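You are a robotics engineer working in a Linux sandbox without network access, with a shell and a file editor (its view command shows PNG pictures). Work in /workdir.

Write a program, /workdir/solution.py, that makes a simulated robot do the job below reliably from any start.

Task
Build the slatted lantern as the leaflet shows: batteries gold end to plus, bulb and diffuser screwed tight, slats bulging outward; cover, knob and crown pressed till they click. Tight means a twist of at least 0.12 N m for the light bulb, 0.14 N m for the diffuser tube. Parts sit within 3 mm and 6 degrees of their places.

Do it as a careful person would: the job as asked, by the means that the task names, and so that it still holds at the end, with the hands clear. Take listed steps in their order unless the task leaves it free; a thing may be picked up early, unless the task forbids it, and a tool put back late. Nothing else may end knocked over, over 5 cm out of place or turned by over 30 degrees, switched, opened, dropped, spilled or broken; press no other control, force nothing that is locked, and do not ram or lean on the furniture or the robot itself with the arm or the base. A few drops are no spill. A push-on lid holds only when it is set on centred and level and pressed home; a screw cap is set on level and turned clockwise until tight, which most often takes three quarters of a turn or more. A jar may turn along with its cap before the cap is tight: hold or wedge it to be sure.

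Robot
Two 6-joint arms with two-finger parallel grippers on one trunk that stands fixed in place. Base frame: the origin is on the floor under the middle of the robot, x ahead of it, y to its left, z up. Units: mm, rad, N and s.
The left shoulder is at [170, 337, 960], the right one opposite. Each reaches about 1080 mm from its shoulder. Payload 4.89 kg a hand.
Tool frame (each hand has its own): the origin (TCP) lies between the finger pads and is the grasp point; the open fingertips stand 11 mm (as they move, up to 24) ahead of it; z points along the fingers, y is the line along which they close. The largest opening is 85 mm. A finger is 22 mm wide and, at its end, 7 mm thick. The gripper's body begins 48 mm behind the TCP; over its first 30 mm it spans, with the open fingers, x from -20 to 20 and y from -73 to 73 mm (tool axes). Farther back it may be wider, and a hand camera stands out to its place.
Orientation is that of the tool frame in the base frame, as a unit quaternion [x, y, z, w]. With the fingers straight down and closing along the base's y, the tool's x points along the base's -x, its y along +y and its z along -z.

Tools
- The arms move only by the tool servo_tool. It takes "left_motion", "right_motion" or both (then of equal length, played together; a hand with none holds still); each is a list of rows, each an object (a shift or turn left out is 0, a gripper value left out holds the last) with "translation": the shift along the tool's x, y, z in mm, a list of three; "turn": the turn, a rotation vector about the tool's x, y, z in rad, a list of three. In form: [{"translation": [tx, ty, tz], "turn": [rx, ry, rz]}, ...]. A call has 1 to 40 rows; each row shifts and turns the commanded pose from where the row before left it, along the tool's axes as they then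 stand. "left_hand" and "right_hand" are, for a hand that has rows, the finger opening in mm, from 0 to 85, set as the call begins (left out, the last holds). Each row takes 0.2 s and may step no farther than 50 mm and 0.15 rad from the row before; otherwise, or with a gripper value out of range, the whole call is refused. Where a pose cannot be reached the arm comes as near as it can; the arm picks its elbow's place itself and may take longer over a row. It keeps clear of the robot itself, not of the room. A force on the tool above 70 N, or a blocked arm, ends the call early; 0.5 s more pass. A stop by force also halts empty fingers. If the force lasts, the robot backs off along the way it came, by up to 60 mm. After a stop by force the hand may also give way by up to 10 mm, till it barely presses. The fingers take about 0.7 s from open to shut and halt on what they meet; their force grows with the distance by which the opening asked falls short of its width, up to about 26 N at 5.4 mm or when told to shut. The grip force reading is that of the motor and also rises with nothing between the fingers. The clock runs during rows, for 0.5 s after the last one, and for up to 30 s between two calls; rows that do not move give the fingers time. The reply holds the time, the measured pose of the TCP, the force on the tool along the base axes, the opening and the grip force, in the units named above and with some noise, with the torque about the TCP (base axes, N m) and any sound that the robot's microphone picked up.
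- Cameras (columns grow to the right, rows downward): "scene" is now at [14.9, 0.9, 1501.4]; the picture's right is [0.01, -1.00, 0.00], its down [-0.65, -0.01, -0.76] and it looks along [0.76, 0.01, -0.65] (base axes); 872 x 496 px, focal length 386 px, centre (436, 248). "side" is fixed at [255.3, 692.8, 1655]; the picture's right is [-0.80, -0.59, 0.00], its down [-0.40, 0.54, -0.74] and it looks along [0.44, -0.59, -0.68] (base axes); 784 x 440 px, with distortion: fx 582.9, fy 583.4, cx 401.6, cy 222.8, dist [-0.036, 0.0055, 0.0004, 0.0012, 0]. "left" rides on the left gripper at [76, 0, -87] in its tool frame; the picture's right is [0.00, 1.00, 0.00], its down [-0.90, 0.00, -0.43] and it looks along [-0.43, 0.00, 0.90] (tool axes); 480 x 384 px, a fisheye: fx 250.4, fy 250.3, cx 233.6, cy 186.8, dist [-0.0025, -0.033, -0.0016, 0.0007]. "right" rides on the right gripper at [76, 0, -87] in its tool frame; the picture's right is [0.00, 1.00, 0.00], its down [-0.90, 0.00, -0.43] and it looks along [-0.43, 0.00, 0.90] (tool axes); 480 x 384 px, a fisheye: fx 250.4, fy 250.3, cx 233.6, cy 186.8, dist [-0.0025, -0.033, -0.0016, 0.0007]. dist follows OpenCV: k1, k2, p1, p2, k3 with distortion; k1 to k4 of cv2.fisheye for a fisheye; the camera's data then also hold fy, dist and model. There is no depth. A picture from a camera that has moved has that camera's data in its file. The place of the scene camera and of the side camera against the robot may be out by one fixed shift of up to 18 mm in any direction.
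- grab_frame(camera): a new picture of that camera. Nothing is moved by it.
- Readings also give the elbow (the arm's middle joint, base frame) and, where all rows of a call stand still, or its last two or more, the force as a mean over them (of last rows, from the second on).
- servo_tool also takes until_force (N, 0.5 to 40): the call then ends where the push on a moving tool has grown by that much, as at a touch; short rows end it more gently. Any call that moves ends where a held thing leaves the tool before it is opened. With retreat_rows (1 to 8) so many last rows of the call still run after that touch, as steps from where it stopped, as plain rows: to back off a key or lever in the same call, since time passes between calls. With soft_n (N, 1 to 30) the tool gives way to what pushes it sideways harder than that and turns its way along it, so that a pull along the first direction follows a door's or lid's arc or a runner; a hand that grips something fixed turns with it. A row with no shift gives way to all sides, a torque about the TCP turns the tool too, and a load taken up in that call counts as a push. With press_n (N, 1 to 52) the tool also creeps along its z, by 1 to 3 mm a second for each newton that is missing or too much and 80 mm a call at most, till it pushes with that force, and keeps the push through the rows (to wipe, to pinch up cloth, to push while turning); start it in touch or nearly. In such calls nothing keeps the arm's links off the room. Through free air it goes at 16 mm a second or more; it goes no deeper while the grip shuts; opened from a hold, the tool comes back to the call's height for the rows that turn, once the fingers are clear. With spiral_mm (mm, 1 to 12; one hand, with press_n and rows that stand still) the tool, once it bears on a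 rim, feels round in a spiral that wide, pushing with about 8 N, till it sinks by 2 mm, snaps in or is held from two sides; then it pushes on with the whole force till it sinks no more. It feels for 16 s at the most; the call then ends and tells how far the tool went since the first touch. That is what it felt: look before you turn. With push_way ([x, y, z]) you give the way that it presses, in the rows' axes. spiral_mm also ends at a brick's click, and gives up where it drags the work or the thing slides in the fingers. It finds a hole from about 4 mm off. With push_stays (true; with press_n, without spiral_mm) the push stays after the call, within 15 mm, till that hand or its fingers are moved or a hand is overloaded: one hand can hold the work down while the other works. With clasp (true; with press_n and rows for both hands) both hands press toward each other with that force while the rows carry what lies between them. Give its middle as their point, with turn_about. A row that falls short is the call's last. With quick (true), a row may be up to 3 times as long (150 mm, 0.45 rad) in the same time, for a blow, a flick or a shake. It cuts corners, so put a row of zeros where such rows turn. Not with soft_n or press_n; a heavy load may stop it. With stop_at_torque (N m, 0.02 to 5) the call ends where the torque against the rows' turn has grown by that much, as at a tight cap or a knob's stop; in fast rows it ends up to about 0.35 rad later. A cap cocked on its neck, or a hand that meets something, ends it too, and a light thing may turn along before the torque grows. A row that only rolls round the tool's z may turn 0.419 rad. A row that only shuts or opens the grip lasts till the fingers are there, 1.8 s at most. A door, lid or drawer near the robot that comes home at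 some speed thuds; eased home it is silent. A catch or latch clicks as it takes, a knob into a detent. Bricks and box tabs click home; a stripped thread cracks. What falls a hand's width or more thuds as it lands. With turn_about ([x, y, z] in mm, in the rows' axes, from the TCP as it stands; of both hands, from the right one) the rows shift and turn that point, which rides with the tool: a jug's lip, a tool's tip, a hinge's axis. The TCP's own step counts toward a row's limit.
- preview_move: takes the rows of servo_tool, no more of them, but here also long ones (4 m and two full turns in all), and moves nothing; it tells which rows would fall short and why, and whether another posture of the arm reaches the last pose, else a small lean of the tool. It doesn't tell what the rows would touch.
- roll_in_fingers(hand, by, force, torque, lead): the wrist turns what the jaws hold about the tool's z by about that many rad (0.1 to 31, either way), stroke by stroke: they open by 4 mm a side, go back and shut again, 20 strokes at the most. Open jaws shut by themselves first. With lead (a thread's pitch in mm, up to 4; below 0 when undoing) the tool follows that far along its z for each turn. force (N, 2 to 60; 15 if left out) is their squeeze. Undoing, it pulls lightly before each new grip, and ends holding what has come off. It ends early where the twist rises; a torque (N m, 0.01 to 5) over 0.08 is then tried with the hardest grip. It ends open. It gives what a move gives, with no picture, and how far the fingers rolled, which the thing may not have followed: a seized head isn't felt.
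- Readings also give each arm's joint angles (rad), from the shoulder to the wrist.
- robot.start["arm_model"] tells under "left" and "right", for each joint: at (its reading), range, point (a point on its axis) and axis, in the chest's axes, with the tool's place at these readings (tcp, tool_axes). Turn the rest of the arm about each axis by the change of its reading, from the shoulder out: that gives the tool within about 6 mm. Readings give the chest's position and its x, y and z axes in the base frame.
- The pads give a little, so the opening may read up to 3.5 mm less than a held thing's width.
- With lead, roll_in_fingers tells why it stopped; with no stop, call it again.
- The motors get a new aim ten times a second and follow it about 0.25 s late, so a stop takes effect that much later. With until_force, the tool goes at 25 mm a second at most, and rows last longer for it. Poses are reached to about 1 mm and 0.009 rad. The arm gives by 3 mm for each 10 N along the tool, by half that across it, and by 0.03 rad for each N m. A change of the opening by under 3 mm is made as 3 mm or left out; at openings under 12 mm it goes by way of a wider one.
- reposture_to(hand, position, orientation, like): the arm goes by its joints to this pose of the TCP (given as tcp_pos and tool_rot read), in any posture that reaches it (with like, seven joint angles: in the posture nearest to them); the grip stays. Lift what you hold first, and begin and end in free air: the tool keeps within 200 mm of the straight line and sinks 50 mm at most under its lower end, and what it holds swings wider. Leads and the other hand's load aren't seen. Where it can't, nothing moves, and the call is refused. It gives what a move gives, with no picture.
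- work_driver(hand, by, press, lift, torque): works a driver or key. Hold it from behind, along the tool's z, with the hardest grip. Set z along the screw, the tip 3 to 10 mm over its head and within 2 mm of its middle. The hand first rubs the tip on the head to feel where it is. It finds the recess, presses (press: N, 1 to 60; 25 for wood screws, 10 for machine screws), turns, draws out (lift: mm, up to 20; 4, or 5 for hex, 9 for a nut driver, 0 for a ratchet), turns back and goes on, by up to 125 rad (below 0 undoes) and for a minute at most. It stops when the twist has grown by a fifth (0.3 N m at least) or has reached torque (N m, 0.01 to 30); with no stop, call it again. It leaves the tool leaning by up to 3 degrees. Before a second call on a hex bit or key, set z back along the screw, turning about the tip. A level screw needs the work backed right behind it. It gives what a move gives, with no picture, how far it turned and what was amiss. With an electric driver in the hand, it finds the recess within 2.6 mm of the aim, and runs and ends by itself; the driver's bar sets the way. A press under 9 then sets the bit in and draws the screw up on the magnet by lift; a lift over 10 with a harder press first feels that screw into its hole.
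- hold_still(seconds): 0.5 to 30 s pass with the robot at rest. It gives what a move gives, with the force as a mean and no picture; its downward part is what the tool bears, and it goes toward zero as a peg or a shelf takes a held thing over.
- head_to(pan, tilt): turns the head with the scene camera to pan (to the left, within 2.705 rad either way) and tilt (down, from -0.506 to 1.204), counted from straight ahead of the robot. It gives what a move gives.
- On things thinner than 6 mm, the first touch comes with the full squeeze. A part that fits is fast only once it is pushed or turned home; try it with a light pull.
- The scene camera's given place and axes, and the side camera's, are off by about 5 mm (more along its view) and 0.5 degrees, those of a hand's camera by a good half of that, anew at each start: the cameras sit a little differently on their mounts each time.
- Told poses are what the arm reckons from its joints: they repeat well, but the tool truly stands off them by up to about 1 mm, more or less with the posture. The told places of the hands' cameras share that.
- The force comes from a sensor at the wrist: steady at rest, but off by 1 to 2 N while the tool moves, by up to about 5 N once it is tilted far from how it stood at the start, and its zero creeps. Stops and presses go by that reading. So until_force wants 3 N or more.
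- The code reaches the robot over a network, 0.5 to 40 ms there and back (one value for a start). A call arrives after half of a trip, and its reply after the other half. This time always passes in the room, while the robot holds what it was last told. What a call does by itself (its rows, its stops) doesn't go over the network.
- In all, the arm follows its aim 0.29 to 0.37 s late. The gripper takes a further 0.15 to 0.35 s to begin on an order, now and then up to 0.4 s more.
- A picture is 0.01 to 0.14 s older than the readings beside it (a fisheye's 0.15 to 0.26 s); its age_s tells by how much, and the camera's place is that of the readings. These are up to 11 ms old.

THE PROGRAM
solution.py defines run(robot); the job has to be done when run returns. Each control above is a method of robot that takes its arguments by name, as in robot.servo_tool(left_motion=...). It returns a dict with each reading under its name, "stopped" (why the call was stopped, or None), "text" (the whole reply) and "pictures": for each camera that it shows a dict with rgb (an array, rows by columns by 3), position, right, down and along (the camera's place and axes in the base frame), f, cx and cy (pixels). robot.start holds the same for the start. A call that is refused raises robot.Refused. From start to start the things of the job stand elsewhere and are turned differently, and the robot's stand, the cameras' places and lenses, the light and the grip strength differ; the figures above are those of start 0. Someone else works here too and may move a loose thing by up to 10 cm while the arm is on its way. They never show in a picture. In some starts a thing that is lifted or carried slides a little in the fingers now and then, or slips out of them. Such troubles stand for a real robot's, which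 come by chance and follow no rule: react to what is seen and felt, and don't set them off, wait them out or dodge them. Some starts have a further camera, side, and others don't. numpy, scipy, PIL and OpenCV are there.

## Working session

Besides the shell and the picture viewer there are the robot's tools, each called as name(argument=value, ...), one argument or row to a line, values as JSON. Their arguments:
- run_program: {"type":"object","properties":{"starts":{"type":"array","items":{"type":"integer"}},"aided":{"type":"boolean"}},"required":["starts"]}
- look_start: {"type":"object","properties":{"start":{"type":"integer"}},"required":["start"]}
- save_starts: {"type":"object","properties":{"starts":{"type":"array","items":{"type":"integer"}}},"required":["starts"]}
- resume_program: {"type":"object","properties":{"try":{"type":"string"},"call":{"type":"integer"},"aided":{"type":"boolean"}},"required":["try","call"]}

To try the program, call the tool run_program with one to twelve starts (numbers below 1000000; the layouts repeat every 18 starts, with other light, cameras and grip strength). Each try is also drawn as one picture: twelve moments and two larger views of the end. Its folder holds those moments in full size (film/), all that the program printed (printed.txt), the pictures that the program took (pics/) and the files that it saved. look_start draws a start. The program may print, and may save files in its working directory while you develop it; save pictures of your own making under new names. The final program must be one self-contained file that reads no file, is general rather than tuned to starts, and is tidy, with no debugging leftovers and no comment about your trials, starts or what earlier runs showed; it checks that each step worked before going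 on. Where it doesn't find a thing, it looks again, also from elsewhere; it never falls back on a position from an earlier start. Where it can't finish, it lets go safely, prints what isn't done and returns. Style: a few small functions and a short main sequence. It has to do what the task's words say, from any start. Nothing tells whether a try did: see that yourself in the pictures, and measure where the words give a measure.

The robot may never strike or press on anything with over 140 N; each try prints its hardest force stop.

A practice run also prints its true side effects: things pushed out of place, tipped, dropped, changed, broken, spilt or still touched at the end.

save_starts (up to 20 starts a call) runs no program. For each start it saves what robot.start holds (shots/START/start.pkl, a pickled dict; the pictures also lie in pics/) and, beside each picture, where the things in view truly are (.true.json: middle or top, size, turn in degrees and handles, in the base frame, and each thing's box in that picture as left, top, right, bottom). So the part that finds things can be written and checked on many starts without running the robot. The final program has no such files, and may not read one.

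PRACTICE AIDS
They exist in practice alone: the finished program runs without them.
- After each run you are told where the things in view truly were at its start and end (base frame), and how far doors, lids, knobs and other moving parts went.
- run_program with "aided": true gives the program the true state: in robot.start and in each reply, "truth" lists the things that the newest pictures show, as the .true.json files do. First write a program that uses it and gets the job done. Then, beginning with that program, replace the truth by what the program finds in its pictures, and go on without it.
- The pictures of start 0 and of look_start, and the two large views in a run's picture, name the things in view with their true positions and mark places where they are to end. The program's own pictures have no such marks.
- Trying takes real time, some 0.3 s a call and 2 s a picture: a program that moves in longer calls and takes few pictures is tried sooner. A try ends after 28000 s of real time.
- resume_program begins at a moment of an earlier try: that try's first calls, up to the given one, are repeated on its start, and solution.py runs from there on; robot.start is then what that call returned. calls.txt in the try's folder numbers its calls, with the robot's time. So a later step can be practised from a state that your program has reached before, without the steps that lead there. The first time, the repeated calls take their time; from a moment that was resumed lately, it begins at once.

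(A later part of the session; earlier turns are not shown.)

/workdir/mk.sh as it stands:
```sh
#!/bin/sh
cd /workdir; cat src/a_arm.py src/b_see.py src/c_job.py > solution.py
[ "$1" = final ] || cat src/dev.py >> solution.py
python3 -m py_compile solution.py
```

```bash
cd /workdir && cat src/dev.py off.py t7.py
```

```text
# ---- development wrapper (not part of the final program)
import pickle, time, traceback
np.set_printoptions(precision=2, suppress=True, linewidth=200)
LOG, PICS, TRUTH, CLOCK = open('log.txt', 'w'), [], [[]], [0, 0]
def say(*a): print(f'[{CLOCK[0]:.0f}s c{CLOCK[1]} p{len(PICS)-1}]', *a, file=LOG, flush=True)
class Spy:
    def __init__(s, robot): s.r = robot; s.start = robot.start; s.Refused = robot.Refused
    def __getattr__(s, name):
        def call(**kw):
            r = getattr(s.r, name)(**kw); CLOCK[0] = r.get('time', CLOCK[0]); CLOCK[1] += 1
            if r.get('truth'): TRUTH[0] = r['truth']
            r.pop('truth', None)
            odd = {k: v for k, v in kw.items() if 'motion' not in k and '_hand' not in k}
            if name != 'grab_frame' and (r.get('stopped') or r.get('heard') or odd and 'until_force' not in odd or 'out of reach' in r['text']):
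                h = 'left' if 'left_motion' in kw or kw.get('hand') == 'left' else 'right'
                say('   ', name[:5], odd, vec(r[h + '_tcp_pos']), 'F', vec(r[h + '_wrist_force']), 'Tz', r[h + '_ft_torque'][2], 'w', r[h + '_opening'], (r.get('stopped') or '').split(': ')[-1][:36], r.get('heard') or '', 'OOR' * ('out of reach' in r['text']), r.get('fingers rolled', ''))
            return r
        return call
def true_of(name, p):
    T = [t for t in TRUTH[0] if name in t['name'].split()[-1]]
    if not T: return ''
    t = min(T, key=lambda t: norm(vec(t['centre'][:2]) - p[:2])); return f"true {t['centre']} y{t['yaw']:.0f} t{t['tilt']}"
_look = Arm.look
def look(s):
    v = _look(s); PICS.append(dict(pic=dict(v.picture, rgb=cv2.imencode('.png', v.picture['rgb'])[1]), mount=s.mount.copy(), w=s.opening, place=s.place, held=s.held, truth=TRUTH[0], arm=s.name, base=JOB[0].base, fitted=list(JOB[0].fitted), caller=traceback.extract_stack()[-2].name)); return v
Arm.look = look
JOB = [None]
def wrap(name, after):
    f = globals()[name]
    def g(*a, **k):
        r = f(*a, **k); after(r, *a); return r
    g.__name__ = name; globals()[name] = g
wrap('calibrate', lambda r, job, arm: say('calibrated', arm.name, job.base[:4], arm.mount * [1, 1, 1, 100, 100, 100]))
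wrap('survey', lambda r, job, arm, *a: say('survey', ' '.join(f'{n}{p[:3].round().astype(int)}' for n, p in job.loose if ('slat' in n) == (arm.name == 'left'))))
wrap('measure_base', lambda r, job, arm, v: say('  base', job.base[:2], round(job.base[3], 4), f'{agreement([v], SLOTS + [SOCKET, PLATE], job.base):.2f}'))
wrap('measure_part', lambda r, v, n, p: say('  part', n, r, f'{agreement([v], PARTS[n].shape, r):.2f}', true_of(n, r)))
wrap('in_hand', lambda r, arm, v: say('  in hand', (r - arm.held[1])[[0, 2, 5]] * [1, 1, 57], f'{agreement([v.of_hand()], PARTS[arm.held[0]].shape, r):.2f}', 'mine', joined(arm.place, arm.held[1])[:3], true_of(arm.held[0], arm.place)))
wrap('insert', lambda r, job, arm, *a: say('  sunk', round(r, 1)))
wrap('press', lambda r, job, arm, point, force, *a: say('  pressed', force, 'off', round(r - point[2], 1)))
for n in ('fit_battery', 'fit_cap', 'fit_ring', 'fit_bulb', 'fit_tube', 'fit_slat', 'fit_crown', 'draw_near'):
    wrap(n, lambda r, job, *a, n=n: say('DONE', n, *[x for x in a if isinstance(x, (str, float))]))
_print = print
def print(*a, **k):
    _print(*a, **k)
    if 'file' not in k: say('!!', *a)
_init = Job.__init__
def init(s, robot): _init(s, robot); JOB[0] = s
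Job.__init__ = init
_run = run
def run(robot):
    try: _run(Spy(robot))
    finally: pickle.dump(PICS, open('pics.pkl', 'wb'))
import pickle,time,glob,json,sys
for f in ('a_arm','b_see','c_job'): exec(open(f'/workdir/src/{f}.py').read())
from cam import grid as tile, save
def mk(e,m=None):
    p=e['pic']
    if p['rgb'].ndim<3: p=dict(p,rgb=cv2.imdecode(p['rgb'],1))
    return View(p,e.get('mount',np.zeros(6)) if m is None else m,e['w'])
def pics(run): return pickle.load(open(glob.glob(f'/workdir/runs/{run}*/pics.pkl')[0],'rb'))
def overlay(v,items,s=2,crop=None,mask=False):
    im=v.picture['rgb'].copy()
    if mask: im[v.clear==0]=im[v.clear==0]*.7+[40,0,40]
    im=cv2.resize(im,None,fx=s,fy=s,interpolation=cv2.INTER_CUBIC)
    for shape,place in items:
        for b in shape:
            for u in v.project(placed(v.outline(b,place)[0],place)): cv2.circle(im,tuple(np.round((u+.5)*s-.5).astype(int)),0 if s<2 else 1,(255,0,0),-1)
    if crop is not None:
        c=(v.project(crop[0])*s).astype(int); r=int(crop[1]*s); im=cv2.copyMakeBorder(im,3*r,3*r,3*r,3*r,0)[max(c[1]+2*r,0):c[1]+4*r,max(c[0]+2*r,0):c[0]+4*r]
    return im
np.set_printoptions(precision=2,suppress=True,linewidth=170)
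from off import *
import types
for s in (5,2):
    log,T=pickle.load(open(f'runs/012_start{s}/survey.pkl','rb'))
    job=Job(types.SimpleNamespace(start=pickle.load(open(f'shots/{s}/start.pkl','rb'))))
    S=pickle.load(open('S.pkl','rb'))
    for arm in (job.left,job.right):
        ov=[mk(e,S[s,arm.name][0]) for e in log if e['arm']==arm.name and e['tag']=='over']
        t=time.time(); job.base=job.home=base_in(ov[1:],740); print(job.base,time.time()-t)
        overview=lambda a,e:ov
        t=time.time(); survey(job,arm); print([(n,p[:4]) for n,p in job.loose if ('slat' in n)==(arm is job.left)],time.time()-t)
    print(job.right.place,len(job.right.rows(at((900,-100,900),2),-129*UP,45)),side_on(job,HOLDER))
```

```bash
cd /workdir && sed -i 's/^        overview=lambda a,e:ov/        import off; off.overview=lambda a,e:ov/' t7.py && time python3 t7.py && ./mk.sh
```

```text
[755.77  -6.63 740.    -3.14   0.     0.  ] 0.46593189239501953
[('pale slat', array([754.62, 229.91, 744.  ,   0.07])), ('pale slat', array([853.38, 242.93, 744.  ,   0.09])), ('pale slat', array([849.69, 286.89, 744.  ,   0.1 ])), ('pale slat', array([845.92, 326.5 , 744.  ,   0.07])), ('pale slat', array([762.03, 146.73, 744.  ,   0.11])), ('dark slat', array([758.73, 186.08, 744.  ,   0.05])), ('dark slat', array([857.56, 199.02, 744.  ,   0.07])), ('dark slat', array([750.14, 278.09, 744.  ,   0.12])), ('dark slat', array([861.5 , 155.04, 744.  ,   0.07])), ('dark slat', array([746.62, 317.64, 744.  ,   0.08]))] 1.350907802581787
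[756.05  -6.19 740.    -3.14   0.     0.  ] 0.42554330825805664
[('battery', array([ 779.52, -363.73,  744.  ,    1.58])), ('battery', array([ 729.48, -363.95,  744.  ,    1.59])), ('knob', array([ 730.27, -179.94,  744.  ,    0.  ])), ('cover', array([ 735.3 , -267.63,  744.  ,    1.57])), ('ring', array([ 793.01, -179.67,  744.  ,    0.13])), ('bulb', array([ 860.39, -179.56,  744.  ,    0.24])), ('tube', array([ 934.48, -184.63,  744.  ,   -0.32])), ('crown', array([ 895.36, -334.56,  744.  ,    0.01]))] 2.624114513397217
[ 587.3 -270.6 1017.7    0.     0.     0. ] 19 4.71238898038469
[773.75  -5.47 740.     0.04   0.     0.  ] 0.45839357376098633
[('pale slat', array([781.7 , 314.27, 744.  ,  -0.1 ])), ('pale slat', array([773.94, 230.9 , 744.  ,  -0.05])), ('pale slat', array([778.09, 274.63, 744.  ,  -0.07])), ('pale slat', array([666.53, 152.26, 744.  ,  -0.09])), ('pale slat', array([673.72, 235.43, 744.  ,  -0.13])), ('dark slat', array([678.27, 283.93, 744.  ,  -0.05])), ('dark slat', array([682.01, 323.49, 744.  ,  -0.08])), ('dark slat', array([670.18, 191.56, 744.  ,  -0.13])), ('dark slat', array([765.99, 142.85, 744.  ,  -0.1 ])), ('dark slat', array([770.01, 186.89, 744.  ,  -0.09]))] 1.4594314098358154
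[773.72  -4.19 740.     0.04   0.     0.  ] 0.440549373626709
[('battery', array([ 679.37, -364.36,  744.  ,    1.57])), ('battery', array([ 629.58, -364.16,  744.  ,    1.57])), ('knob', array([ 630.49, -179.95,  744.  ,   -0.  ])), ('cover', array([ 624.36, -245.98,  744.  ,    1.61])), ('ring', array([ 693.25, -180.13,  744.  ,   -0.29])), ('bulb', array([ 759.96, -179.95,  744.  ,   -0.34])), ('tube', array([ 834.75, -185.01,  741.02,    0.39])), ('crown', array([ 795.68, -334.89,  744.  ,    0.01]))] 2.4603822231292725
[ 577.4 -221.3  993.1    0.     0.     0. ] 19 1.5707963267948966
real	0m10.329s
user	0m10.061s
sys	0m0.492s
```

run_program(
  starts=[1,3,5],
  aided=true,
)

```text
start 1: the program ran to its end; ended at 1620 s after 1078 calls; force stops 0; side effects: none; picture: runs/013_start1/film.png
truly, at the start (base frame, mm): lantern base middle [730.0, -42.0, 773.0], turned -94.0 degrees; pale slat middle [779.0, 277.0, 816.0], turned 180.0 degrees; dark slat middle [779.0, 147.0, 816.0], turned -180.0 degrees; pale slat middle [779.0, 235.0, 816.0], turned -180.0 degrees; dark slat middle [779.0, 103.0, 816.0], turned -180.0 degrees; pale slat middle [779.0, 191.0, 816.0], turned -180.0 degrees; dark slat middle [679.0, 277.0, 816.0], turned 180.0 degrees; pale slat middle [679.0, 189.0, 816.0], turned 180.0 degrees; dark slat middle [679.0, 235.0, 816.0], turned -180.0 degrees; pale slat middle [679.0, 103.0, 816.0], turned -180.0 degrees; dark slat middle [679.0, 145.0, 816.0], turned 180.0 degrees; reflector ring middle [693.0, -230.0, 750.0], turned -90.0 degrees; lantern battery middle [679.0, -414.0, 751.0], turned -90.0 degrees; lantern battery middle [629.0, -414.0, 751.0], turned -90.0 degrees; battery cover middle [674.0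, -304.0, 754.0], turned 38.0 degrees; dimmer knob middle [630.0, -230.0, 752.0], turned -90.0 degrees
truly, at the end (base frame, mm): lantern base middle [723.0, -41.0, 773.0], turned -94.0 degrees; pale slat middle [774.0, 16.0, 831.0], turned 68.0 degrees; dark slat middle [736.0, 18.0, 831.0], turned 104.0 degrees; pale slat middle [699.0, -78.0, 832.0], turned -148.0 degrees; dark slat middle [689.0, -39.0, 831.0], turned 177.0 degrees; pale slat middle [703.0, -3.0, 831.0], turned 141.0 degrees; dark slat middle [800.0, -83.0, 831.0], turned -40.0 degrees; pale slat middle [814.0, -47.0, 831.0], turned -4.0 degrees; dark slat middle [804.0, -9.0, 831.0], turned 32.0 degrees; pale slat middle [765.0, -105.0, 832.0], turned -76.0 degrees; dark slat middle [728.0, -101.0, 831.0], turned -111.0 degrees; reflector ring middle [751.0, -43.0, 794.0], turned -91.0 degrees; lantern battery middle [635.0, -7.0, 768.0], turned -93.0 degrees; lantern battery middle [653.0, -8.0, 768.0], turned -93.0 degrees; battery cover middle [644.0, -8.0, 770.0], turned 87.0 degrees; dimmer knob middle [639.0, -86.0, 769.0], turned 13.0 degrees
fit_cap: the knob does not go onto its mount
fit_slat: the slat is not where it was seen
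fit_crown: the crown slipped out of the fingers

start 3: the program ran to its end; ended at 1275 s after 784 calls; force stops 0; side effects: none; picture: runs/013_start3/film.png
truly, at the start (base frame, mm): lantern base middle [891.0, 52.0, 773.0], turned -93.0 degrees; pale slat middle [923.0, 373.0, 816.0], turned 178.0 degrees; dark slat middle [918.0, 244.0, 816.0], turned 178.0 degrees; pale slat middle [922.0, 332.0, 816.0], turned 178.0 degrees; dark slat middle [916.0, 200.0, 816.0], turned 178.0 degrees; pale slat middle [920.0, 288.0, 816.0], turned 178.0 degrees; dark slat middle [824.0, 378.0, 816.0], turned 178.0 degrees; pale slat middle [820.0, 290.0, 816.0], turned 178.0 degrees; dark slat middle [822.0, 336.0, 816.0], turned 178.0 degrees; pale slat middle [816.0, 204.0, 816.0], turned 178.0 degrees; dark slat middle [818.0, 246.0, 816.0], turned 178.0 degrees; reflector ring middle [843.0, -130.0, 750.0], turned -90.0 degrees; lantern battery middle [829.0, -314.0, 751.0], turned -90.0 degrees; lantern battery middle [779.0, -314.0, 751.0], turned -90.0 degrees; battery cover middle [830.0, -205.0, 754.0], turned 87.0 degrees; dimmer knob middle [780.0, -130.0, 752.0], turned -90.0 degrees
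truly, at the end (base frame, mm): lantern base middle [766.0, 51.0, 772.0], turned -98.0 degrees; pale slat middle [924.0, 373.0, 815.0], turned 177.0 degrees; dark slat middle [918.0, 246.0, 815.0], turned 177.0 degrees; pale slat middle [922.0, 334.0, 815.0], turned 176.0 degrees; dark slat middle [916.0, 201.0, 815.0], turned 177.0 degrees; pale slat middle [920.0, 289.0, 815.0], turned 177.0 degrees; dark slat middle [824.0, 377.0, 815.0], turned 177.0 degrees; pale slat middle [855.0, 38.0, 832.0], turned -8.0 degrees; dark slat middle [822.0, 338.0, 815.0], turned 177.0 degrees; pale slat middle [803.0, -15.0, 831.0], turned -80.0 degrees; dark slat middle [818.0, 245.0, 815.0], turned 177.0 degrees; reflector ring middle [794.0, 47.0, 793.0], turned -99.0 degrees; lantern battery middle [681.0, 93.0, 766.0], turned -98.0 degrees; lantern battery middle [699.0, 90.0, 766.0], turned -98.0 degrees; battery cover middle [690.0, 91.0, 768.0], turned 82.0 degrees; dimmer knob middle [679.0, 13.0, 767.0], turned 8.0 degrees
fit_slat: the slat is not where it was seen
fit_slat: the slat is not where it was seen
fit_slat: the slat is not where it was seen
fit_slat: the slat does not go onto its mount
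Not done: the slat does not go onto its mount. Missing: ['crown', 'slat']

start 5: the program ran to its end; ended at 1313 s after 837 calls; force stops 0; side effects: none; picture: runs/013_start5/film.png
truly, at the start (base frame, mm): lantern base middle [784.0, -6.0, 773.0], turned 90.0 degrees; pale slat middle [836.0, 327.0, 816.0], turned -175.0 degrees; dark slat middle [848.0, 198.0, 816.0], turned -175.0 degrees; pale slat middle [840.0, 286.0, 816.0], turned -175.0 degrees; dark slat middle [852.0, 155.0, 816.0], turned -175.0 degrees; pale slat middle [844.0, 242.0, 816.0], turned -175.0 degrees; dark slat middle [737.0, 318.0, 816.0], turned -175.0 degrees; pale slat middle [744.0, 231.0, 816.0], turned -175.0 degrees; dark slat middle [740.0, 277.0, 816.0], turned -175.0 degrees; pale slat middle [752.0, 146.0, 816.0], turned -175.0 degrees; dark slat middle [748.0, 187.0, 816.0], turned -175.0 degrees; reflector ring middle [793.0, -180.0, 750.0], turned -90.0 degrees; lantern battery middle [779.0, -364.0, 751.0], turned -90.0 degrees; lantern battery middle [729.0, -364.0, 751.0], turned -90.0 degrees; battery cover middle [735.0, -268.0, 754.0], turned -90.0 degrees; dimmer knob middle [730.0, -180.0, 752.0], turned -90.0 degrees
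truly, at the end (base frame, mm): lantern base middle [754.0, -8.0, 773.0], turned 83.0 degrees; pale slat middle [782.0, 26.0, 831.0], turned 29.0 degrees; dark slat middle [671.0, -35.0, 831.0], turned -151.0 degrees; pale slat middle [664.0, 3.0, 831.0], turned 173.0 degrees; dark slat middle [680.0, 38.0, 831.0], turned 137.0 degrees; pale slat middle [714.0, 57.0, 831.0], turned 101.0 degrees; dark slat middle [789.0, -12.0, 831.0], turned -7.0 degrees; pale slat middle [773.0, -47.0, 831.0], turned -43.0 degrees; dark slat middle [739.0, -66.0, 831.0], turned -79.0 degrees; pale slat middle [700.0, -62.0, 831.0], turned -115.0 degrees; dark slat middle [753.0, 53.0, 831.0], turned 65.0 degrees; reflector ring middle [727.0, -4.0, 794.0], turned -101.0 degrees; lantern battery middle [840.0, -47.0, 768.0], turned 83.0 degrees; lantern battery middle [823.0, -45.0, 768.0], turned 83.0 degrees; battery cover middle [832.0, -45.0, 770.0], turned -97.0 degrees; dimmer knob middle [841.0, 33.0, 769.0], turned -6.0 degrees
fit_slat: the base had moved
```

```bash
cd /workdir && cut -c1-210 runs/013_start1/log.txt | head -150
```

```text
[22s c15 p6] calibrated left [758.23 -43.19 740.36  -0.06] [ 1.52  0.53 -7.26  0.13  0.08  0.09]
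[29s c21 p9] survey pale slat[690 188 744] pale slat[690 105 744] pale slat[790 236 744] pale slat[790 193 744] dark slat[690 237 744] pale slat[789 276 744] dark slat[690 144 744] dark slat[790 148 744] dark s
[53s c36 p16] calibrated right [758.93 -42.83 741.21  -0.06] [ 1.41  0.17 -1.11 -0.41  0.81 -0.75]
[61s c42 p19] survey battery[ 632 -415  745] battery[ 681 -414  745] knob[ 631 -230  745] cover[ 676 -304  745] ring[ 694 -230  745] bulb[ 762 -229  745] tube[ 835 -234  745] crown[ 797 -385  745]
[61s c42 p19] DONE draw_near
[68s c44 p20]   part battery [ 629.97 -414.95  745.21    1.58    0.      0.  ] 0.81 true [629.0, -414.0, 751.0] y-90 t9
[76s c48 p21]   part battery [ 629.6  -414.63  745.21    4.71    0.      0.  ] 0.71 true [629.0, -414.0, 751.0] y-90 t9
[86s c56 p22]   in hand [-0.06  0.36  1.79] 0.65 mine [ 629.76 -414.63  745.31] true [629.0, -414.0, 751.0] y-89 t10
[92s c60 p23]   base [758.55 -42.37] -0.0601 0.87
[96s c64 p24]   in hand [ 0.63 -0.48  0.5 ] 0.60 mine [660.21  -8.61 784.11] true [660.0, -9.0, 790.0] y-93 t10
[96s c64 p24]   base [758.5  -42.47] -0.0614 0.81
[100s c66 p24]     servo {'until_force': 5} [660.4  -8.6 795.8] F [ 0.8  0.8 -0.6] Tz 0.02 w 13.7 the force on the tool changed by as    
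[115s c76 p24]     servo {'until_force': 16} [661.4  -7.6 799.1] F [-1.4 -1.3 11.8] Tz 0.01 w 0.0  snap  
[116s c77 p24]   pressed 16 off -1.9
[116s c77 p24] DONE fit_battery
[123s c80 p25]   part battery [ 680.03 -414.07  745.21    1.57    0.      0.  ] 0.79 true [679.0, -414.0, 751.0] y-90 t9
[137s c88 p26]   part battery [ 679.96 -414.58  745.21    4.72    0.      0.  ] 0.80 true [679.0, -414.0, 751.0] y-90 t9
[146s c96 p27]   in hand [ 0.53 -0.04  2.23] 0.62 mine [ 680.72 -414.48  745.12] true [680.0, -414.0, 751.0] y-90 t5
[153s c100 p28]   base [758.57 -42.15] -0.0611 0.88
[160s c107 p29]   in hand [-3.62  7.14  3.48] 0.68 mine [643.1   -7.26 785.12] true [643.0, -7.0, 791.0] y-93 t4
[160s c107 p29]   base [757.95 -42.45] -0.0619 0.83
[167s c111 p29]     servo {'until_force': 5} [642.1  -7.5 796.5] F [-0.1  0.3  1. ] Tz -0.02 w 14.1 the force on the tool changed by as    
[181s c120 p29]     servo {'until_force': 16} [642.7  -7.  798.8] F [-2.2 -0.9 12.4] Tz 0.02 w 0.0  snap  
[183s c121 p29]   pressed 16 off -2.2
[183s c121 p29] DONE fit_battery
[188s c124 p30]   part knob [ 630.99 -230.06  745.21    0.      0.      0.  ] 0.74 true [630.0, -230.0, 752.0] y-90 t0
[196s c131 p31]   part knob [ 630.78 -229.82  745.21    0.      0.      0.  ] 0.84 true [630.0, -230.0, 752.0] y-90 t0
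[206s c139 p32]   in hand [-0.16  0.32 -0.2 ] 0.78 mine [ 630.78 -229.84  745.11] true [630.0, -230.0, 753.0] y-90 t0
[212s c143 p33]   base [758.38 -42.67] -0.0598 0.92
[219s c150 p34]   in hand [-2.16  3.1   0.64] 0.67 mine [646.59 -86.2  783.21] true [646.0, -86.0, 791.0] y14 t0
[219s c150 p34]   base [758.27 -42.98] -0.0607 0.89
[228s c156 p34]     servo {'until_force': 4} [646.3 -87.1 801.8] F [ 0.9  0.9 -0.3] Tz 0.0 w 24.4 the force on the tool changed by as    
[232s c159 p34]     servo {'until_force': 4} [646.8 -86.9 802.2] F [-0.3  0.6  0. ] Tz -0.01 w 24.4 the force on the tool changed by as    
[237s c163 p34]     servo {'until_force': 4} [646.7 -85.8 801.9] F [0.2 0.1 0.4] Tz 0.0 w 24.4 the force on the tool changed by as    
[243s c167 p34]     servo {'until_force': 4} [646.  -86.  801.6] F [ 0.7  0.3 -0.2] Tz 0.01 w 24.4 the force on the tool changed by as    
[252s c174 p34]     servo {'until_force': 4} [646.  -86.7 801.5] F [0.3 0.8 0. ] Tz 0.03 w 24.4 the force on the tool changed by as    
[258s c178 p34]     servo {'until_force': 4} [645.8 -88.3 803.1] F [0.1 0.2 0.3] Tz 0.0 w 24.4 the force on the tool changed by as    
[263s c182 p34]     servo {'until_force': 4} [646.6 -86.6 801.8] F [0.1 0.3 0.6] Tz 0.0 w 23.9 the force on the tool changed by as    
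[272s c189 p34]     servo {'until_force': 4} [647.6 -86.5 802.7] F [-0.5 -0.1  0.3] Tz 0.0 w 23.9 the force on the tool changed by as    
[282s c197 p34]     servo {'until_force': 4} [648.2 -85.4 803.1] F [0.3 0.2 1.1] Tz 0.02 w 23.9 the force on the tool changed by as    
[286s c200 p34]     servo {'until_force': 4} [647.1 -85.9 802.4] F [0.  0.  0.4] Tz 0.02 w 23.9 the force on the tool changed by as    
[296s c208 p34]     servo {'until_force': 4} [646.2 -86.  801.8] F [-0.3  0.1  0.2] Tz 0.01 w 23.9 the force on the tool changed by as    
[306s c215 p34]     servo {'until_force': 4} [646.1 -85.4 802.3] F [ 0.5 -0.2  0.3] Tz 0.02 w 23.9 the force on the tool changed by as    
[312s c220 p34]     servo {'until_force': 4} [645.4 -86.1 802. ] F [1.1 0.6 0.1] Tz 0.01 w 23.9 the force on the tool changed by as    
[320s c226 p34]     servo {'until_force': 4} [645.6 -86.8 802.1] F [1.5 0.7 0.4] Tz -0.01 w 23.9 the force on the tool changed by as    
[330s c234 p34]     servo {'until_force': 4} [644.4 -87.9 803. ] F [0.4 0.6 1.3] Tz 0.01 w 23.9 the force on the tool changed by as    
[340s c241 p34]     servo {'until_force': 4} [646.3 -86.9 801.7] F [0.4 1.  0. ] Tz 0.02 w 23.9 the force on the tool changed by as    
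[349s c248 p34]     servo {'until_force': 4} [646.1 -88.9 803.1] F [-0.3  0.7  0.8] Tz 0.0 w 23.9 the force on the tool changed by as    
[353s c251 p34]     servo {'until_force': 4} [646.6 -87.8 802.4] F [-0.3  3.2  1.1] Tz 0.01 w 23.9 the force on the tool changed by as    
[362s c258 p34]     servo {'until_force': 4} [646.9 -86.8 801.9] F [-0.6  1.1  0.1] Tz 0.0 w 23.9 the force on the tool changed by as    
[367s c262 p34]     servo {'until_force': 4} [649.  -86.9 803.1] F [0.  0.3 0.8] Tz -0.02 w 23.9 the force on the tool changed by as    
[377s c270 p34]     servo {'until_force': 4} [648.8 -86.7 803.3] F [0.2 0.8 0.5] Tz -0.01 w 23.9 the force on the tool changed by as    
[386s c277 p34]     servo {'until_force': 4} [648. -85. 803.] F [0.3 0.7 0.9] Tz 0.01 w 23.9 the force on the tool changed by as    
[395s c284 p34]     servo {'until_force': 4} [647.7 -84.9 803.2] F [0.3 0.4 0.3] Tz 0.02 w 23.9 the force on the tool changed by as    
[404s c291 p34]     servo {'until_force': 4} [647.  -84.8 803.2] F [-0.2  0.5  0.9] Tz 0.01 w 23.9 the force on the tool changed by as    
[415s c299 p34]     servo {'until_force': 4} [646.1 -84.5 803.3] F [0.4 0.5 0. ] Tz 0.0 w 23.9 the force on the tool changed by as    
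[418s c302 p34]     servo {'until_force': 4} [645.1 -84.3 803.2] F [0.6 0.3 0.4] Tz 0.01 w 23.9 the force on the tool changed by as    
[428s c309 p34]     servo {'until_force': 4} [645.  -85.6 802.7] F [0.5 0.5 0. ] Tz 0.02 w 23.9 the force on the tool changed by as    
[438s c317 p34]     servo {'until_force': 4} [644.5 -86.6 803.1] F [0.2 0.5 0.2] Tz 0.0 w 23.9 the force on the tool changed by as    
[447s c324 p34]     servo {'until_force': 4} [644.4 -86.3 803.2] F [0.4 0.5 0.3] Tz 0.02 w 23.9 the force on the tool changed by as    
[456s c331 p34]     servo {'until_force': 4} [644.  -88.  803.1] F [0.1 0.4 0.5] Tz 0.02 w 23.9 the force on the tool changed by as    
[464s c338 p34]     servo {'until_force': 4} [644.6 -89.2 803.1] F [0.4 0.6 0.5] Tz 0.02 w 23.9 the force on the tool changed by as    
[474s c345 p34]     servo {'until_force': 4} [644.9 -88.5 803. ] F [0.3 0.9 0.1] Tz 0.02 w 23.9 the force on the tool changed by as    
[479s c349 p34]     servo {'until_force': 4} [646.4 -89.4 803. ] F [0.2 0.2 0.3] Tz 0.02 w 23.9 the force on the tool changed by as    
[489s c357 p34]     servo {'until_force': 4} [646.3 -89.3 803.1] F [0.3 0.3 0.7] Tz 0.03 w 23.9 the force on the tool changed by as    
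[498s c364 p34]     servo {'until_force': 4} [647.6 -88.2 803.1] F [0.4 0.3 0.8] Tz 0.01 w 23.9 the force on the tool changed by as    
[502s c367 p34]     servo {'until_force': 4} [648.4 -88.2 803. ] F [0.4 0.2 0.7] Tz 0.01 w 23.9 the force on the tool changed by as    
[509s c373 p34]     servo {'until_force': 4} [648.4 -87.6 803.3] F [0.2 0.5 0.2] Tz 0.0 w 23.9 the force on the tool changed by as    
[510s c374 p34] !! fit_cap: the knob does not go onto its mount
[534s c391 p37] survey knob[ 632 -231  745] cover[ 676 -304  745] ring[ 695 -230  745] bulb[ 762 -229  745] tube[ 836 -234  745] crown[ 797 -385  745]
[539s c393 p38]   part knob [ 631.26 -230.26  745.21   -0.      0.      0.  ] 0.74 true [631.0, -230.0, 752.0] y-74 t0
[547s c400 p39]   part knob [ 631.36 -230.29  745.21    0.      0.      0.  ] 0.84 true [631.0, -230.0, 752.0] y-74 t0
[556s c408 p40]   in hand [-0.76  0.62 -0.18] 0.80 mine [ 631.36 -231.02  745.22] true [631.0, -231.0, 753.0] y-74 t0
[562s c412 p41]   base [758.36 -42.88] -0.0585 0.91
[564s c415 p42]   in hand [-1.68  2.11  0.01] 0.68 mine [646.43 -86.52 782.91] true [646.0, -87.0, 790.0] y12 t0
[564s c415 p42]   base [758.34 -43.01] -0.0583 0.92
[573s c421 p42]     servo {'until_force': 4} [646.6 -87.1 802.4] F [0.4 1.2 0.8] Tz 0.01 w 23.9 the force on the tool changed by as    
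[576s c424 p42]     servo {'until_force': 4} [647.  -86.9 802.5] F [0.  0.9 0.4] Tz 0.01 w 23.9 the force on the tool changed by as    
[588s c432 p42]     servo {'until_force': 4} [646.4 -86.2 793.1] F [0.3 0.1 0.8] Tz -0.01 w 23.9 the force on the tool changed by as    
[588s c432 p42]   sunk 10.3
[597s c437 p42]     servo {'until_force': 16} [646.9 -86.8 803.5] F [-0.1  0.8  1.8] Tz 0.01 w 0.0 the force on the tool changed by as    
[598s c438 p42]   pressed 16 off 0.5
[610s c445 p42]     servo {'until_force': 26} [646.3 -86.8 802.2] F [0.6 0.1 0.9] Tz 0.0 w 0.0 the force on the tool changed by as  snap  
[611s c446 p42]   pressed 26 off -0.8
[611s c446 p42] DONE fit_cap knob
[615s c449 p43]   part cover [ 674.97 -304.04  745.21    0.67    0.      0.  ] 0.94 true [674.0, -304.0, 754.0] y38 t0
[618s c452 p44]   part cover [ 675.17 -304.    745.21    0.67    0.      0.  ] 0.95 true [674.0, -304.0, 754.0] y38 t0
[628s c460 p45]   in hand [ 0.15 -0.98  0.44] 0.88 mine [ 675.18 -304.04  745.41] true [674.0, -304.0, 754.0] y38 t0
[634s c464 p46]   base [758.28 -42.58] -0.0603 0.87
[641s c471 p47]   in hand [ 1.32 -4.97 -0.17] 0.72 mine [651.86  -7.78 782.81] true [651.0, -8.0, 789.0] y87 t0
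[641s c471 p47]   base [758.25 -42.56] -0.0607 0.83
[651s c477 p47]     servo {'until_force': 4} [651.1  -8.8 796.9] F [0.4 0.6 0.7] Tz 0.0 w 45.6 the force on the tool changed by as    
[651s c477 p47]   sunk 7.8
[660s c482 p47]     servo {'until_force': 16} [651.6  -7.5 805.2] F [-0.3  0.3  1.5] Tz 0.01 w 0.0 the force on the tool changed by as  snap  
[661s c483 p47]   pressed 16 off -0.3
[661s c483 p47] DONE fit_cap cover
[666s c486 p48]   base [758.71 -42.99] -0.0573 0.98
[683s c498 p49]   base [752.57 -42.65] -0.0332 0.96
[683s c498 p49] DONE draw_near
[686s c501 p50]   part ring [ 694.2  -229.55  745.21   -0.05    0.      0.  ] 0.89 true [693.0, -230.0, 750.0] y-90 t0
[693s c507 p51]   part ring [ 693.86 -229.92  745.21    0.      0.      0.  ] 0.95 true [693.0, -230.0, 750.0] y-90 t0
[702s c514 p52]   in hand [-0.54 -0.    0.93] 0.95 mine [ 693.86 -229.9   745.21] true [693.0, -230.0, 750.0] y-90 t0
[707s c518 p53]   base [752.21 -42.68] -0.0333 0.92
[714s c525 p54]   in hand [-0.09 -0.35  0.04] 0.93 mine [752.01 -42.95 817.51] true [751.0, -43.0, 822.0] y-90 t0
[714s c525 p54]   base [752.26 -42.52] -0.0333 0.84
[721s c528 p54]   sunk 17.7
[724s c530 p54] DONE fit_ring
[727s c533 p55]   part bulb [ 761.05 -229.76  745.21   -0.25    0.      0.  ] 0.84 
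[736s c541 p56]   part bulb [ 760.69 -229.77  745.21    0.      0.      0.  ] 0.80 
[745s c547 p57]   in hand [ 0.04 -0.27 -0.59] 0.66 mine [ 760.69 -229.56  745.41] 
[753s c551 p58]   base [752.67 -42.41] -0.0346 0.96
[760s c558 p59]   in hand [ 0.17 -0.54 -0.47] 0.63 mine [753.21 -42.22 814.31] 
[760s c558 p59]   base [752.81 -42.37] -0.0342 0.96
[763s c560 p59]     servo {'until_force': 4} [752.1 -42.6 862.4] F [-0.1 -0.1  0.5] Tz -0.01 w 34.9 the force on the tool changed by as    
[770s c565 p59]     servo {'until_force': 4} [752.7 -42.5 863. ] F [ 0.2 -0.1  0. ] Tz 0.0 w 34.9 the force on the tool changed by as    
[775s c569 p59]     servo {'until_force': 4} [752.4 -41.9 863. ] F [-0.4  0.   0.4] Tz -0.01 w 34.9 the force on the tool changed by as    
[784s c576 p59]     servo {'until_force': 4} [751.6 -42.  862.7] F [-0.3 -0.2  0.1] Tz 0.01 w 34.9 the force on the tool changed by as    
[793s c582 p59]     servo {'until_force': 4} [751.3 -42.1 856.8] F [0.  1.3 0.5] Tz 0.0 w 34.9 the force on the tool changed by as    
[793s c582 p59]   sunk 6.5
[799s c583 p59]     servo {'press_n': 6} [751.6 -42.9 854.5] F [-3.5 -3.   5.4] Tz 0.02 w 34.9    
[873s c584 p59]     roll_ {'hand': 'right', 'by': 16, 'force': 20, 'torque': 0.17, 'lead': 2.8} [752.  -42.6 850. ] F [ 0.5  0.5 -0.3] Tz 0.0 w 50.8 the twist at the wrist rose to the t   13.561
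[876s c586 p59]     servo {'stop_at_torque': 0.21000000000000002} [752.  -42.5 850.2] F [ 0.8  0.6 -0.1] Tz -0.22 w 34.9 the torque grew by the amount asked;   
[892s c596 p59]     servo {'until_force': 4} [752.6 -42.5 879.3] F [0.8 0.1 0.9] Tz 0.02 w 0.0 the force on the tool changed by as    
[893s c597 p59]   pressed 4 off -2.2
[893s c597 p59] DONE fit_bulb
[897s c600 p60]   part tube [ 835.58 -234.63  745.21   -0.17    0.      0.  ] 0.91 
[906s c608 p61]   part tube [ 835.4  -234.89  745.21    0.      0.      0.  ] 0.91 
[918s c616 p62]   in hand [ 0.91 -1.22 -0.5 ] 0.75 mine [ 835.63 -235.    745.31] 
[923s c620 p63]   base [752.74 -42.56] -0.0354 0.95
[929s c626 p64]   in hand [ 0.82 -1.35 -0.33] 0.92 mine [753.02 -42.57 811.31] 
[929s c626 p64]   base [752.42 -42.58] -0.0355 0.94
[940s c632 p64]     servo {'until_force': 4} [752.1 -42.7 897.5] F [0.2 0.4 0.6] Tz -0.01 w 56.1 the force on the tool changed by as    
[940s c632 p64]   sunk 17.7
[1008s c639 p64]     roll_ {'hand': 'right', 'by': 16, 'force': 20, 'torque': 0.19, 'lead': 3} [751.8 -42.6 891.3] F [ 0.2  0.7 -0.4] Tz 0.01 w 70.3 the twist at the wrist rose to the t   12.06
[1012s c641 p64]     servo {'stop_at_torque': 0.23} [751.8 -42.7 891.5] F [-0.2  0.9 -0.3] Tz -0.22 w 55.2 the torque grew by the amount asked;   
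[1027s c651 p64]     servo {'until_force': 4} [754.7 -15.5 929.3] F [0.4 0.3 1. ] Tz 0.01 w 0.0 the force on the tool changed by as    
[1028s c652 p64]   pressed 4 off -1.2
[1028s c652 p64] DONE fit_tube
[1035s c656 p65]   part slat [690.09 189.38 744.36  -0.01   0.01   0.  ] 0.86 true [679.0, 189.0, 816.0] y180 t1
[1042s c663 p66]   part slat [690.3  189.64 744.36  -0.     0.01   0.  ] 0.90 true [679.0, 189.0, 816.0] y180 t1
[1053s c671 p67]   in hand [-0.31 -0.94  1.9 ] 0.78 mine [690.28 188.32 744.37] true [679.0, 188.0, 816.0] y179 t1
[1062s c675 p68]   base [751.97 -42.24] -0.0612 0.94
[1068s c680 p69]   in hand [ 0.67 -0.94  1.36] 0.80 mine [803.8  -45.42 786.97] true [815.0, -46.0, 856.0] y-4 t1
[1068s c680 p69]   base [751.89 -42.34] -0.0654 0.95
[1078s c686 p69]     servo {'until_force': 4} [803.6 -45.2 891.7] F [-0.1  0.3  0.8] Tz 0.04 w 4.8 the force on the tool changed by as    
[1078s c686 p69]   sunk 14.4
[1081s c688 p69] DONE fit_slat pale 0.0
[1088s c691 p70] !! fit_slat: the slat is not where it was seen
[1096s c698 p73] survey pale slat[690 101 745] pale slat[789 277 745] dark slat[689 233 745] pale slat[789 233 745] pale slat[789 189 745] dark slat[790 145 745] dark slat[790 101 745] dark slat[689 277 745] da
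[1100s c700 p74]   part slat [690.02 101.59 745.21   0.02   0.     0.  ] 0.88 true [679.0, 101.0, 815.0] y-180 t0
```

View /workdir/runs/013_start1/film.png

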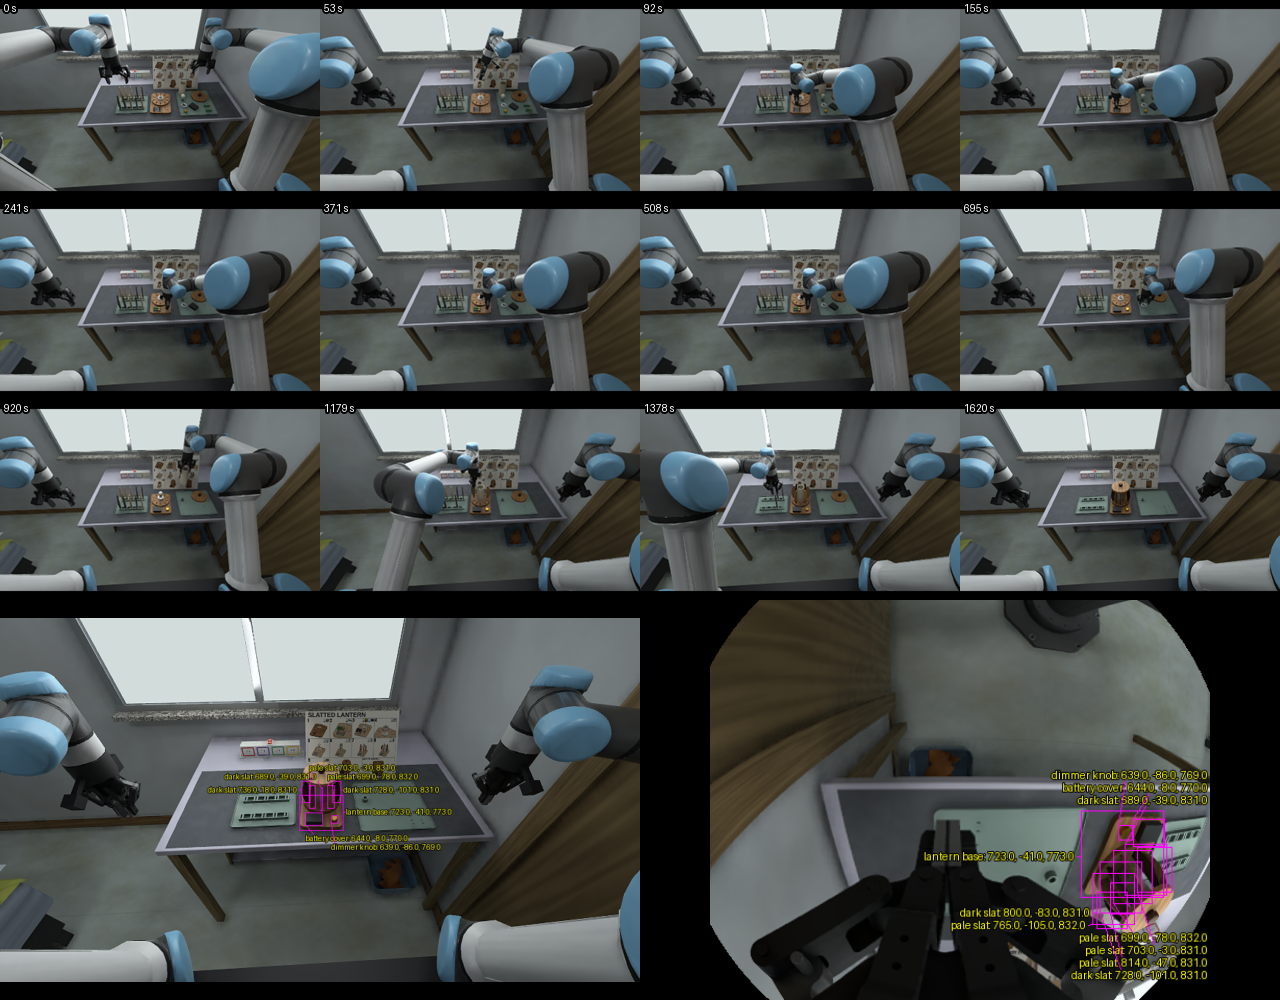

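```bash
cd /workdir && cat > lg.sh <<'EOF'
#!/bin/sh
# lg.sh run_start from to [grep]
sed -n "${2:-1},${3:-9999}p" /workdir/runs/$1*/log.txt | sed -e "s/the force on the tool changed by as/STOP/; s/servo {'until_force': \([0-9]*\)}/uf\1/; s/  */ /g; s/\.0\b//g; s/ 0\. 0\. \]/]/; s/ c[0-9]* / /" | grep -E "${4:-.}" | cut -c1-170
EOF
chmod +x lg.sh; ./lg.sh 013_start1 151 999 'base|sunk|!!|DONE|servo|press|survey' | tail -60; ./lg.sh 013_start1 | tail -22
```

```text
[1125s p77] base [751.58 -42.79] -0.0629 0.95
[1133s p78] base [751.85 -42.67] -0.0631 0.95
[1144s p78] sunk 16
[1146s p78] DONE fit_slat pale 5.026548245743669
[1175s p82] base [751.76 -42.03] -0.0606 0.95
[1183s p83] base [751.83 -42.57] -0.0606 0.93
[1194s p83] sunk 16.1
[1196s p83] DONE fit_slat pale 1.2566370614359172
[1222s p87] base [751.46 -41.96] -0.0604 0.95
[1230s p88] base [751.39 -42.32] -0.0558 0.86
[1241s p88] sunk 16.2
[1244s p88] DONE fit_slat pale 3.7699111843077517
[1264s p92] base [752. -42.35] -0.0623 0.94
[1268s p93] base [751.88 -42.97] -0.0604 0.79
[1276s p93] sunk 16.2
[1278s p93] DONE fit_slat pale 2.5132741228718345
[1299s p97] base [751.46 -41.95] -0.0639 0.93
[1307s p98] base [751.29 -42.2 ] -0.0635 0.87
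[1318s p98] sunk 16.1
[1320s p98] DONE fit_slat dark 5.654866776461628
[1343s p102] base [751.72 -42.86] -0.0607 0.89
[1351s p103] base [751.46 -42.88] -0.0609 0.90
[1360s p103] sunk 16.4
[1363s p103] DONE fit_slat dark 0.6283185307179586
[1388s p107] base [751.72 -41.98] -0.0588 0.89
[1392s p108] base [751.91 -42.59] -0.0605 0.80
[1403s p108] sunk 15.8
[1406s p108] DONE fit_slat dark 4.39822971502571
[1436s p112] base [751.77 -42.55] -0.0606 0.91
[1444s p113] base [752.61 -42.9 ] -0.0634 0.78
[1479s p113] sunk 16
[1482s p113] DONE fit_slat dark 1.8849555921538759
[1510s p117] base [752.02 -42.68] -0.0642 0.88
[1514s p118] base [751.59 -41.35] -0.045 0.68
[1524s p118] sunk 16.1
[1527s p118] DONE fit_slat dark 3.141592653589793
[1557s p121] servo {} [ 795.9 -385.1 938.4] F [-0.3 0.2 -1.6] Tz 0 w 0 the held thing left the tool; the co 
[1557s p121] !! fit_crown: the crown slipped out of the fingers
[1566s p124] survey crown[ 797 -390 745]
[1589s p128] base [753.25 -42.33] -0.0595 0.85
[1593s p129] base [753.23 -42.56] -0.0592 0.86
[1617s p129] pressed 16 off 0.7
[1617s p129] DONE fit_crown
[1510s p117] base [752.02 -42.68] -0.0642 0.88
[1514s p118] in hand [-3.01 -4.44 3.31] 0.83 mine [700.3 -39.4 787.31] true [690, -39, 857] y176 t0
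[1514s p118] base [751.59 -41.35] -0.045 0.68
[1524s p118] uf4 [699. -39. 889.7] F [-1. 0. 0.6] Tz 0.03 w 4.8 STOP 
[1524s p118] sunk 16.1
[1527s p118] DONE fit_slat dark 3.141592653589793
[1535s p119] part crown [ 796.22 -384.94 745.21 0.05] 0.95 
[1544s p120] part crown [ 796.29 -384.99 745.21 0.] 0.84 
[1554s p121] in hand [-0.55 -0.45 -0.4 ] 0.84 mine [ 796.24 -384.93 745.31] 
[1557s p121] servo {} [ 795.9 -385.1 938.4] F [-0.3 0.2 -1.6] Tz 0 w 0 the held thing left the tool; the co 
[1557s p121] !! fit_crown: the crown slipped out of the fingers
[1566s p124] survey crown[ 797 -390 745]
[1569s p125] part crown [ 796.56 -390.11 745.21 0.05] 0.94 
[1572s p126] part crown [ 796.74 -390.32 745.21 0.] 0.84 
[1582s p127] in hand [-0.95 -0.47 -0.86] 0.84 mine [ 796.63 -390.09 745.31] 
[1589s p128] base [753.25 -42.33] -0.0595 0.85
[1593s p129] in hand [-0.61 -1.03 -0.49] 0.73 mine [753.03 -42.29 913.21] 
[1593s p129] base [753.23 -42.56] -0.0592 0.86
[1601s p129] uf5 [753.8 -42.7 944.4] F [-0.9 0.8 -0.3] Tz 0.01 w 29.6 STOP 
[1616s p129] uf16 [753.8 -42.7 959.2] F [0. 0.3 0.7] Tz 0.01 w 0 STOP snap 
[1617s p129] pressed 16 off 0.7
[1617s p129] DONE fit_crown
```

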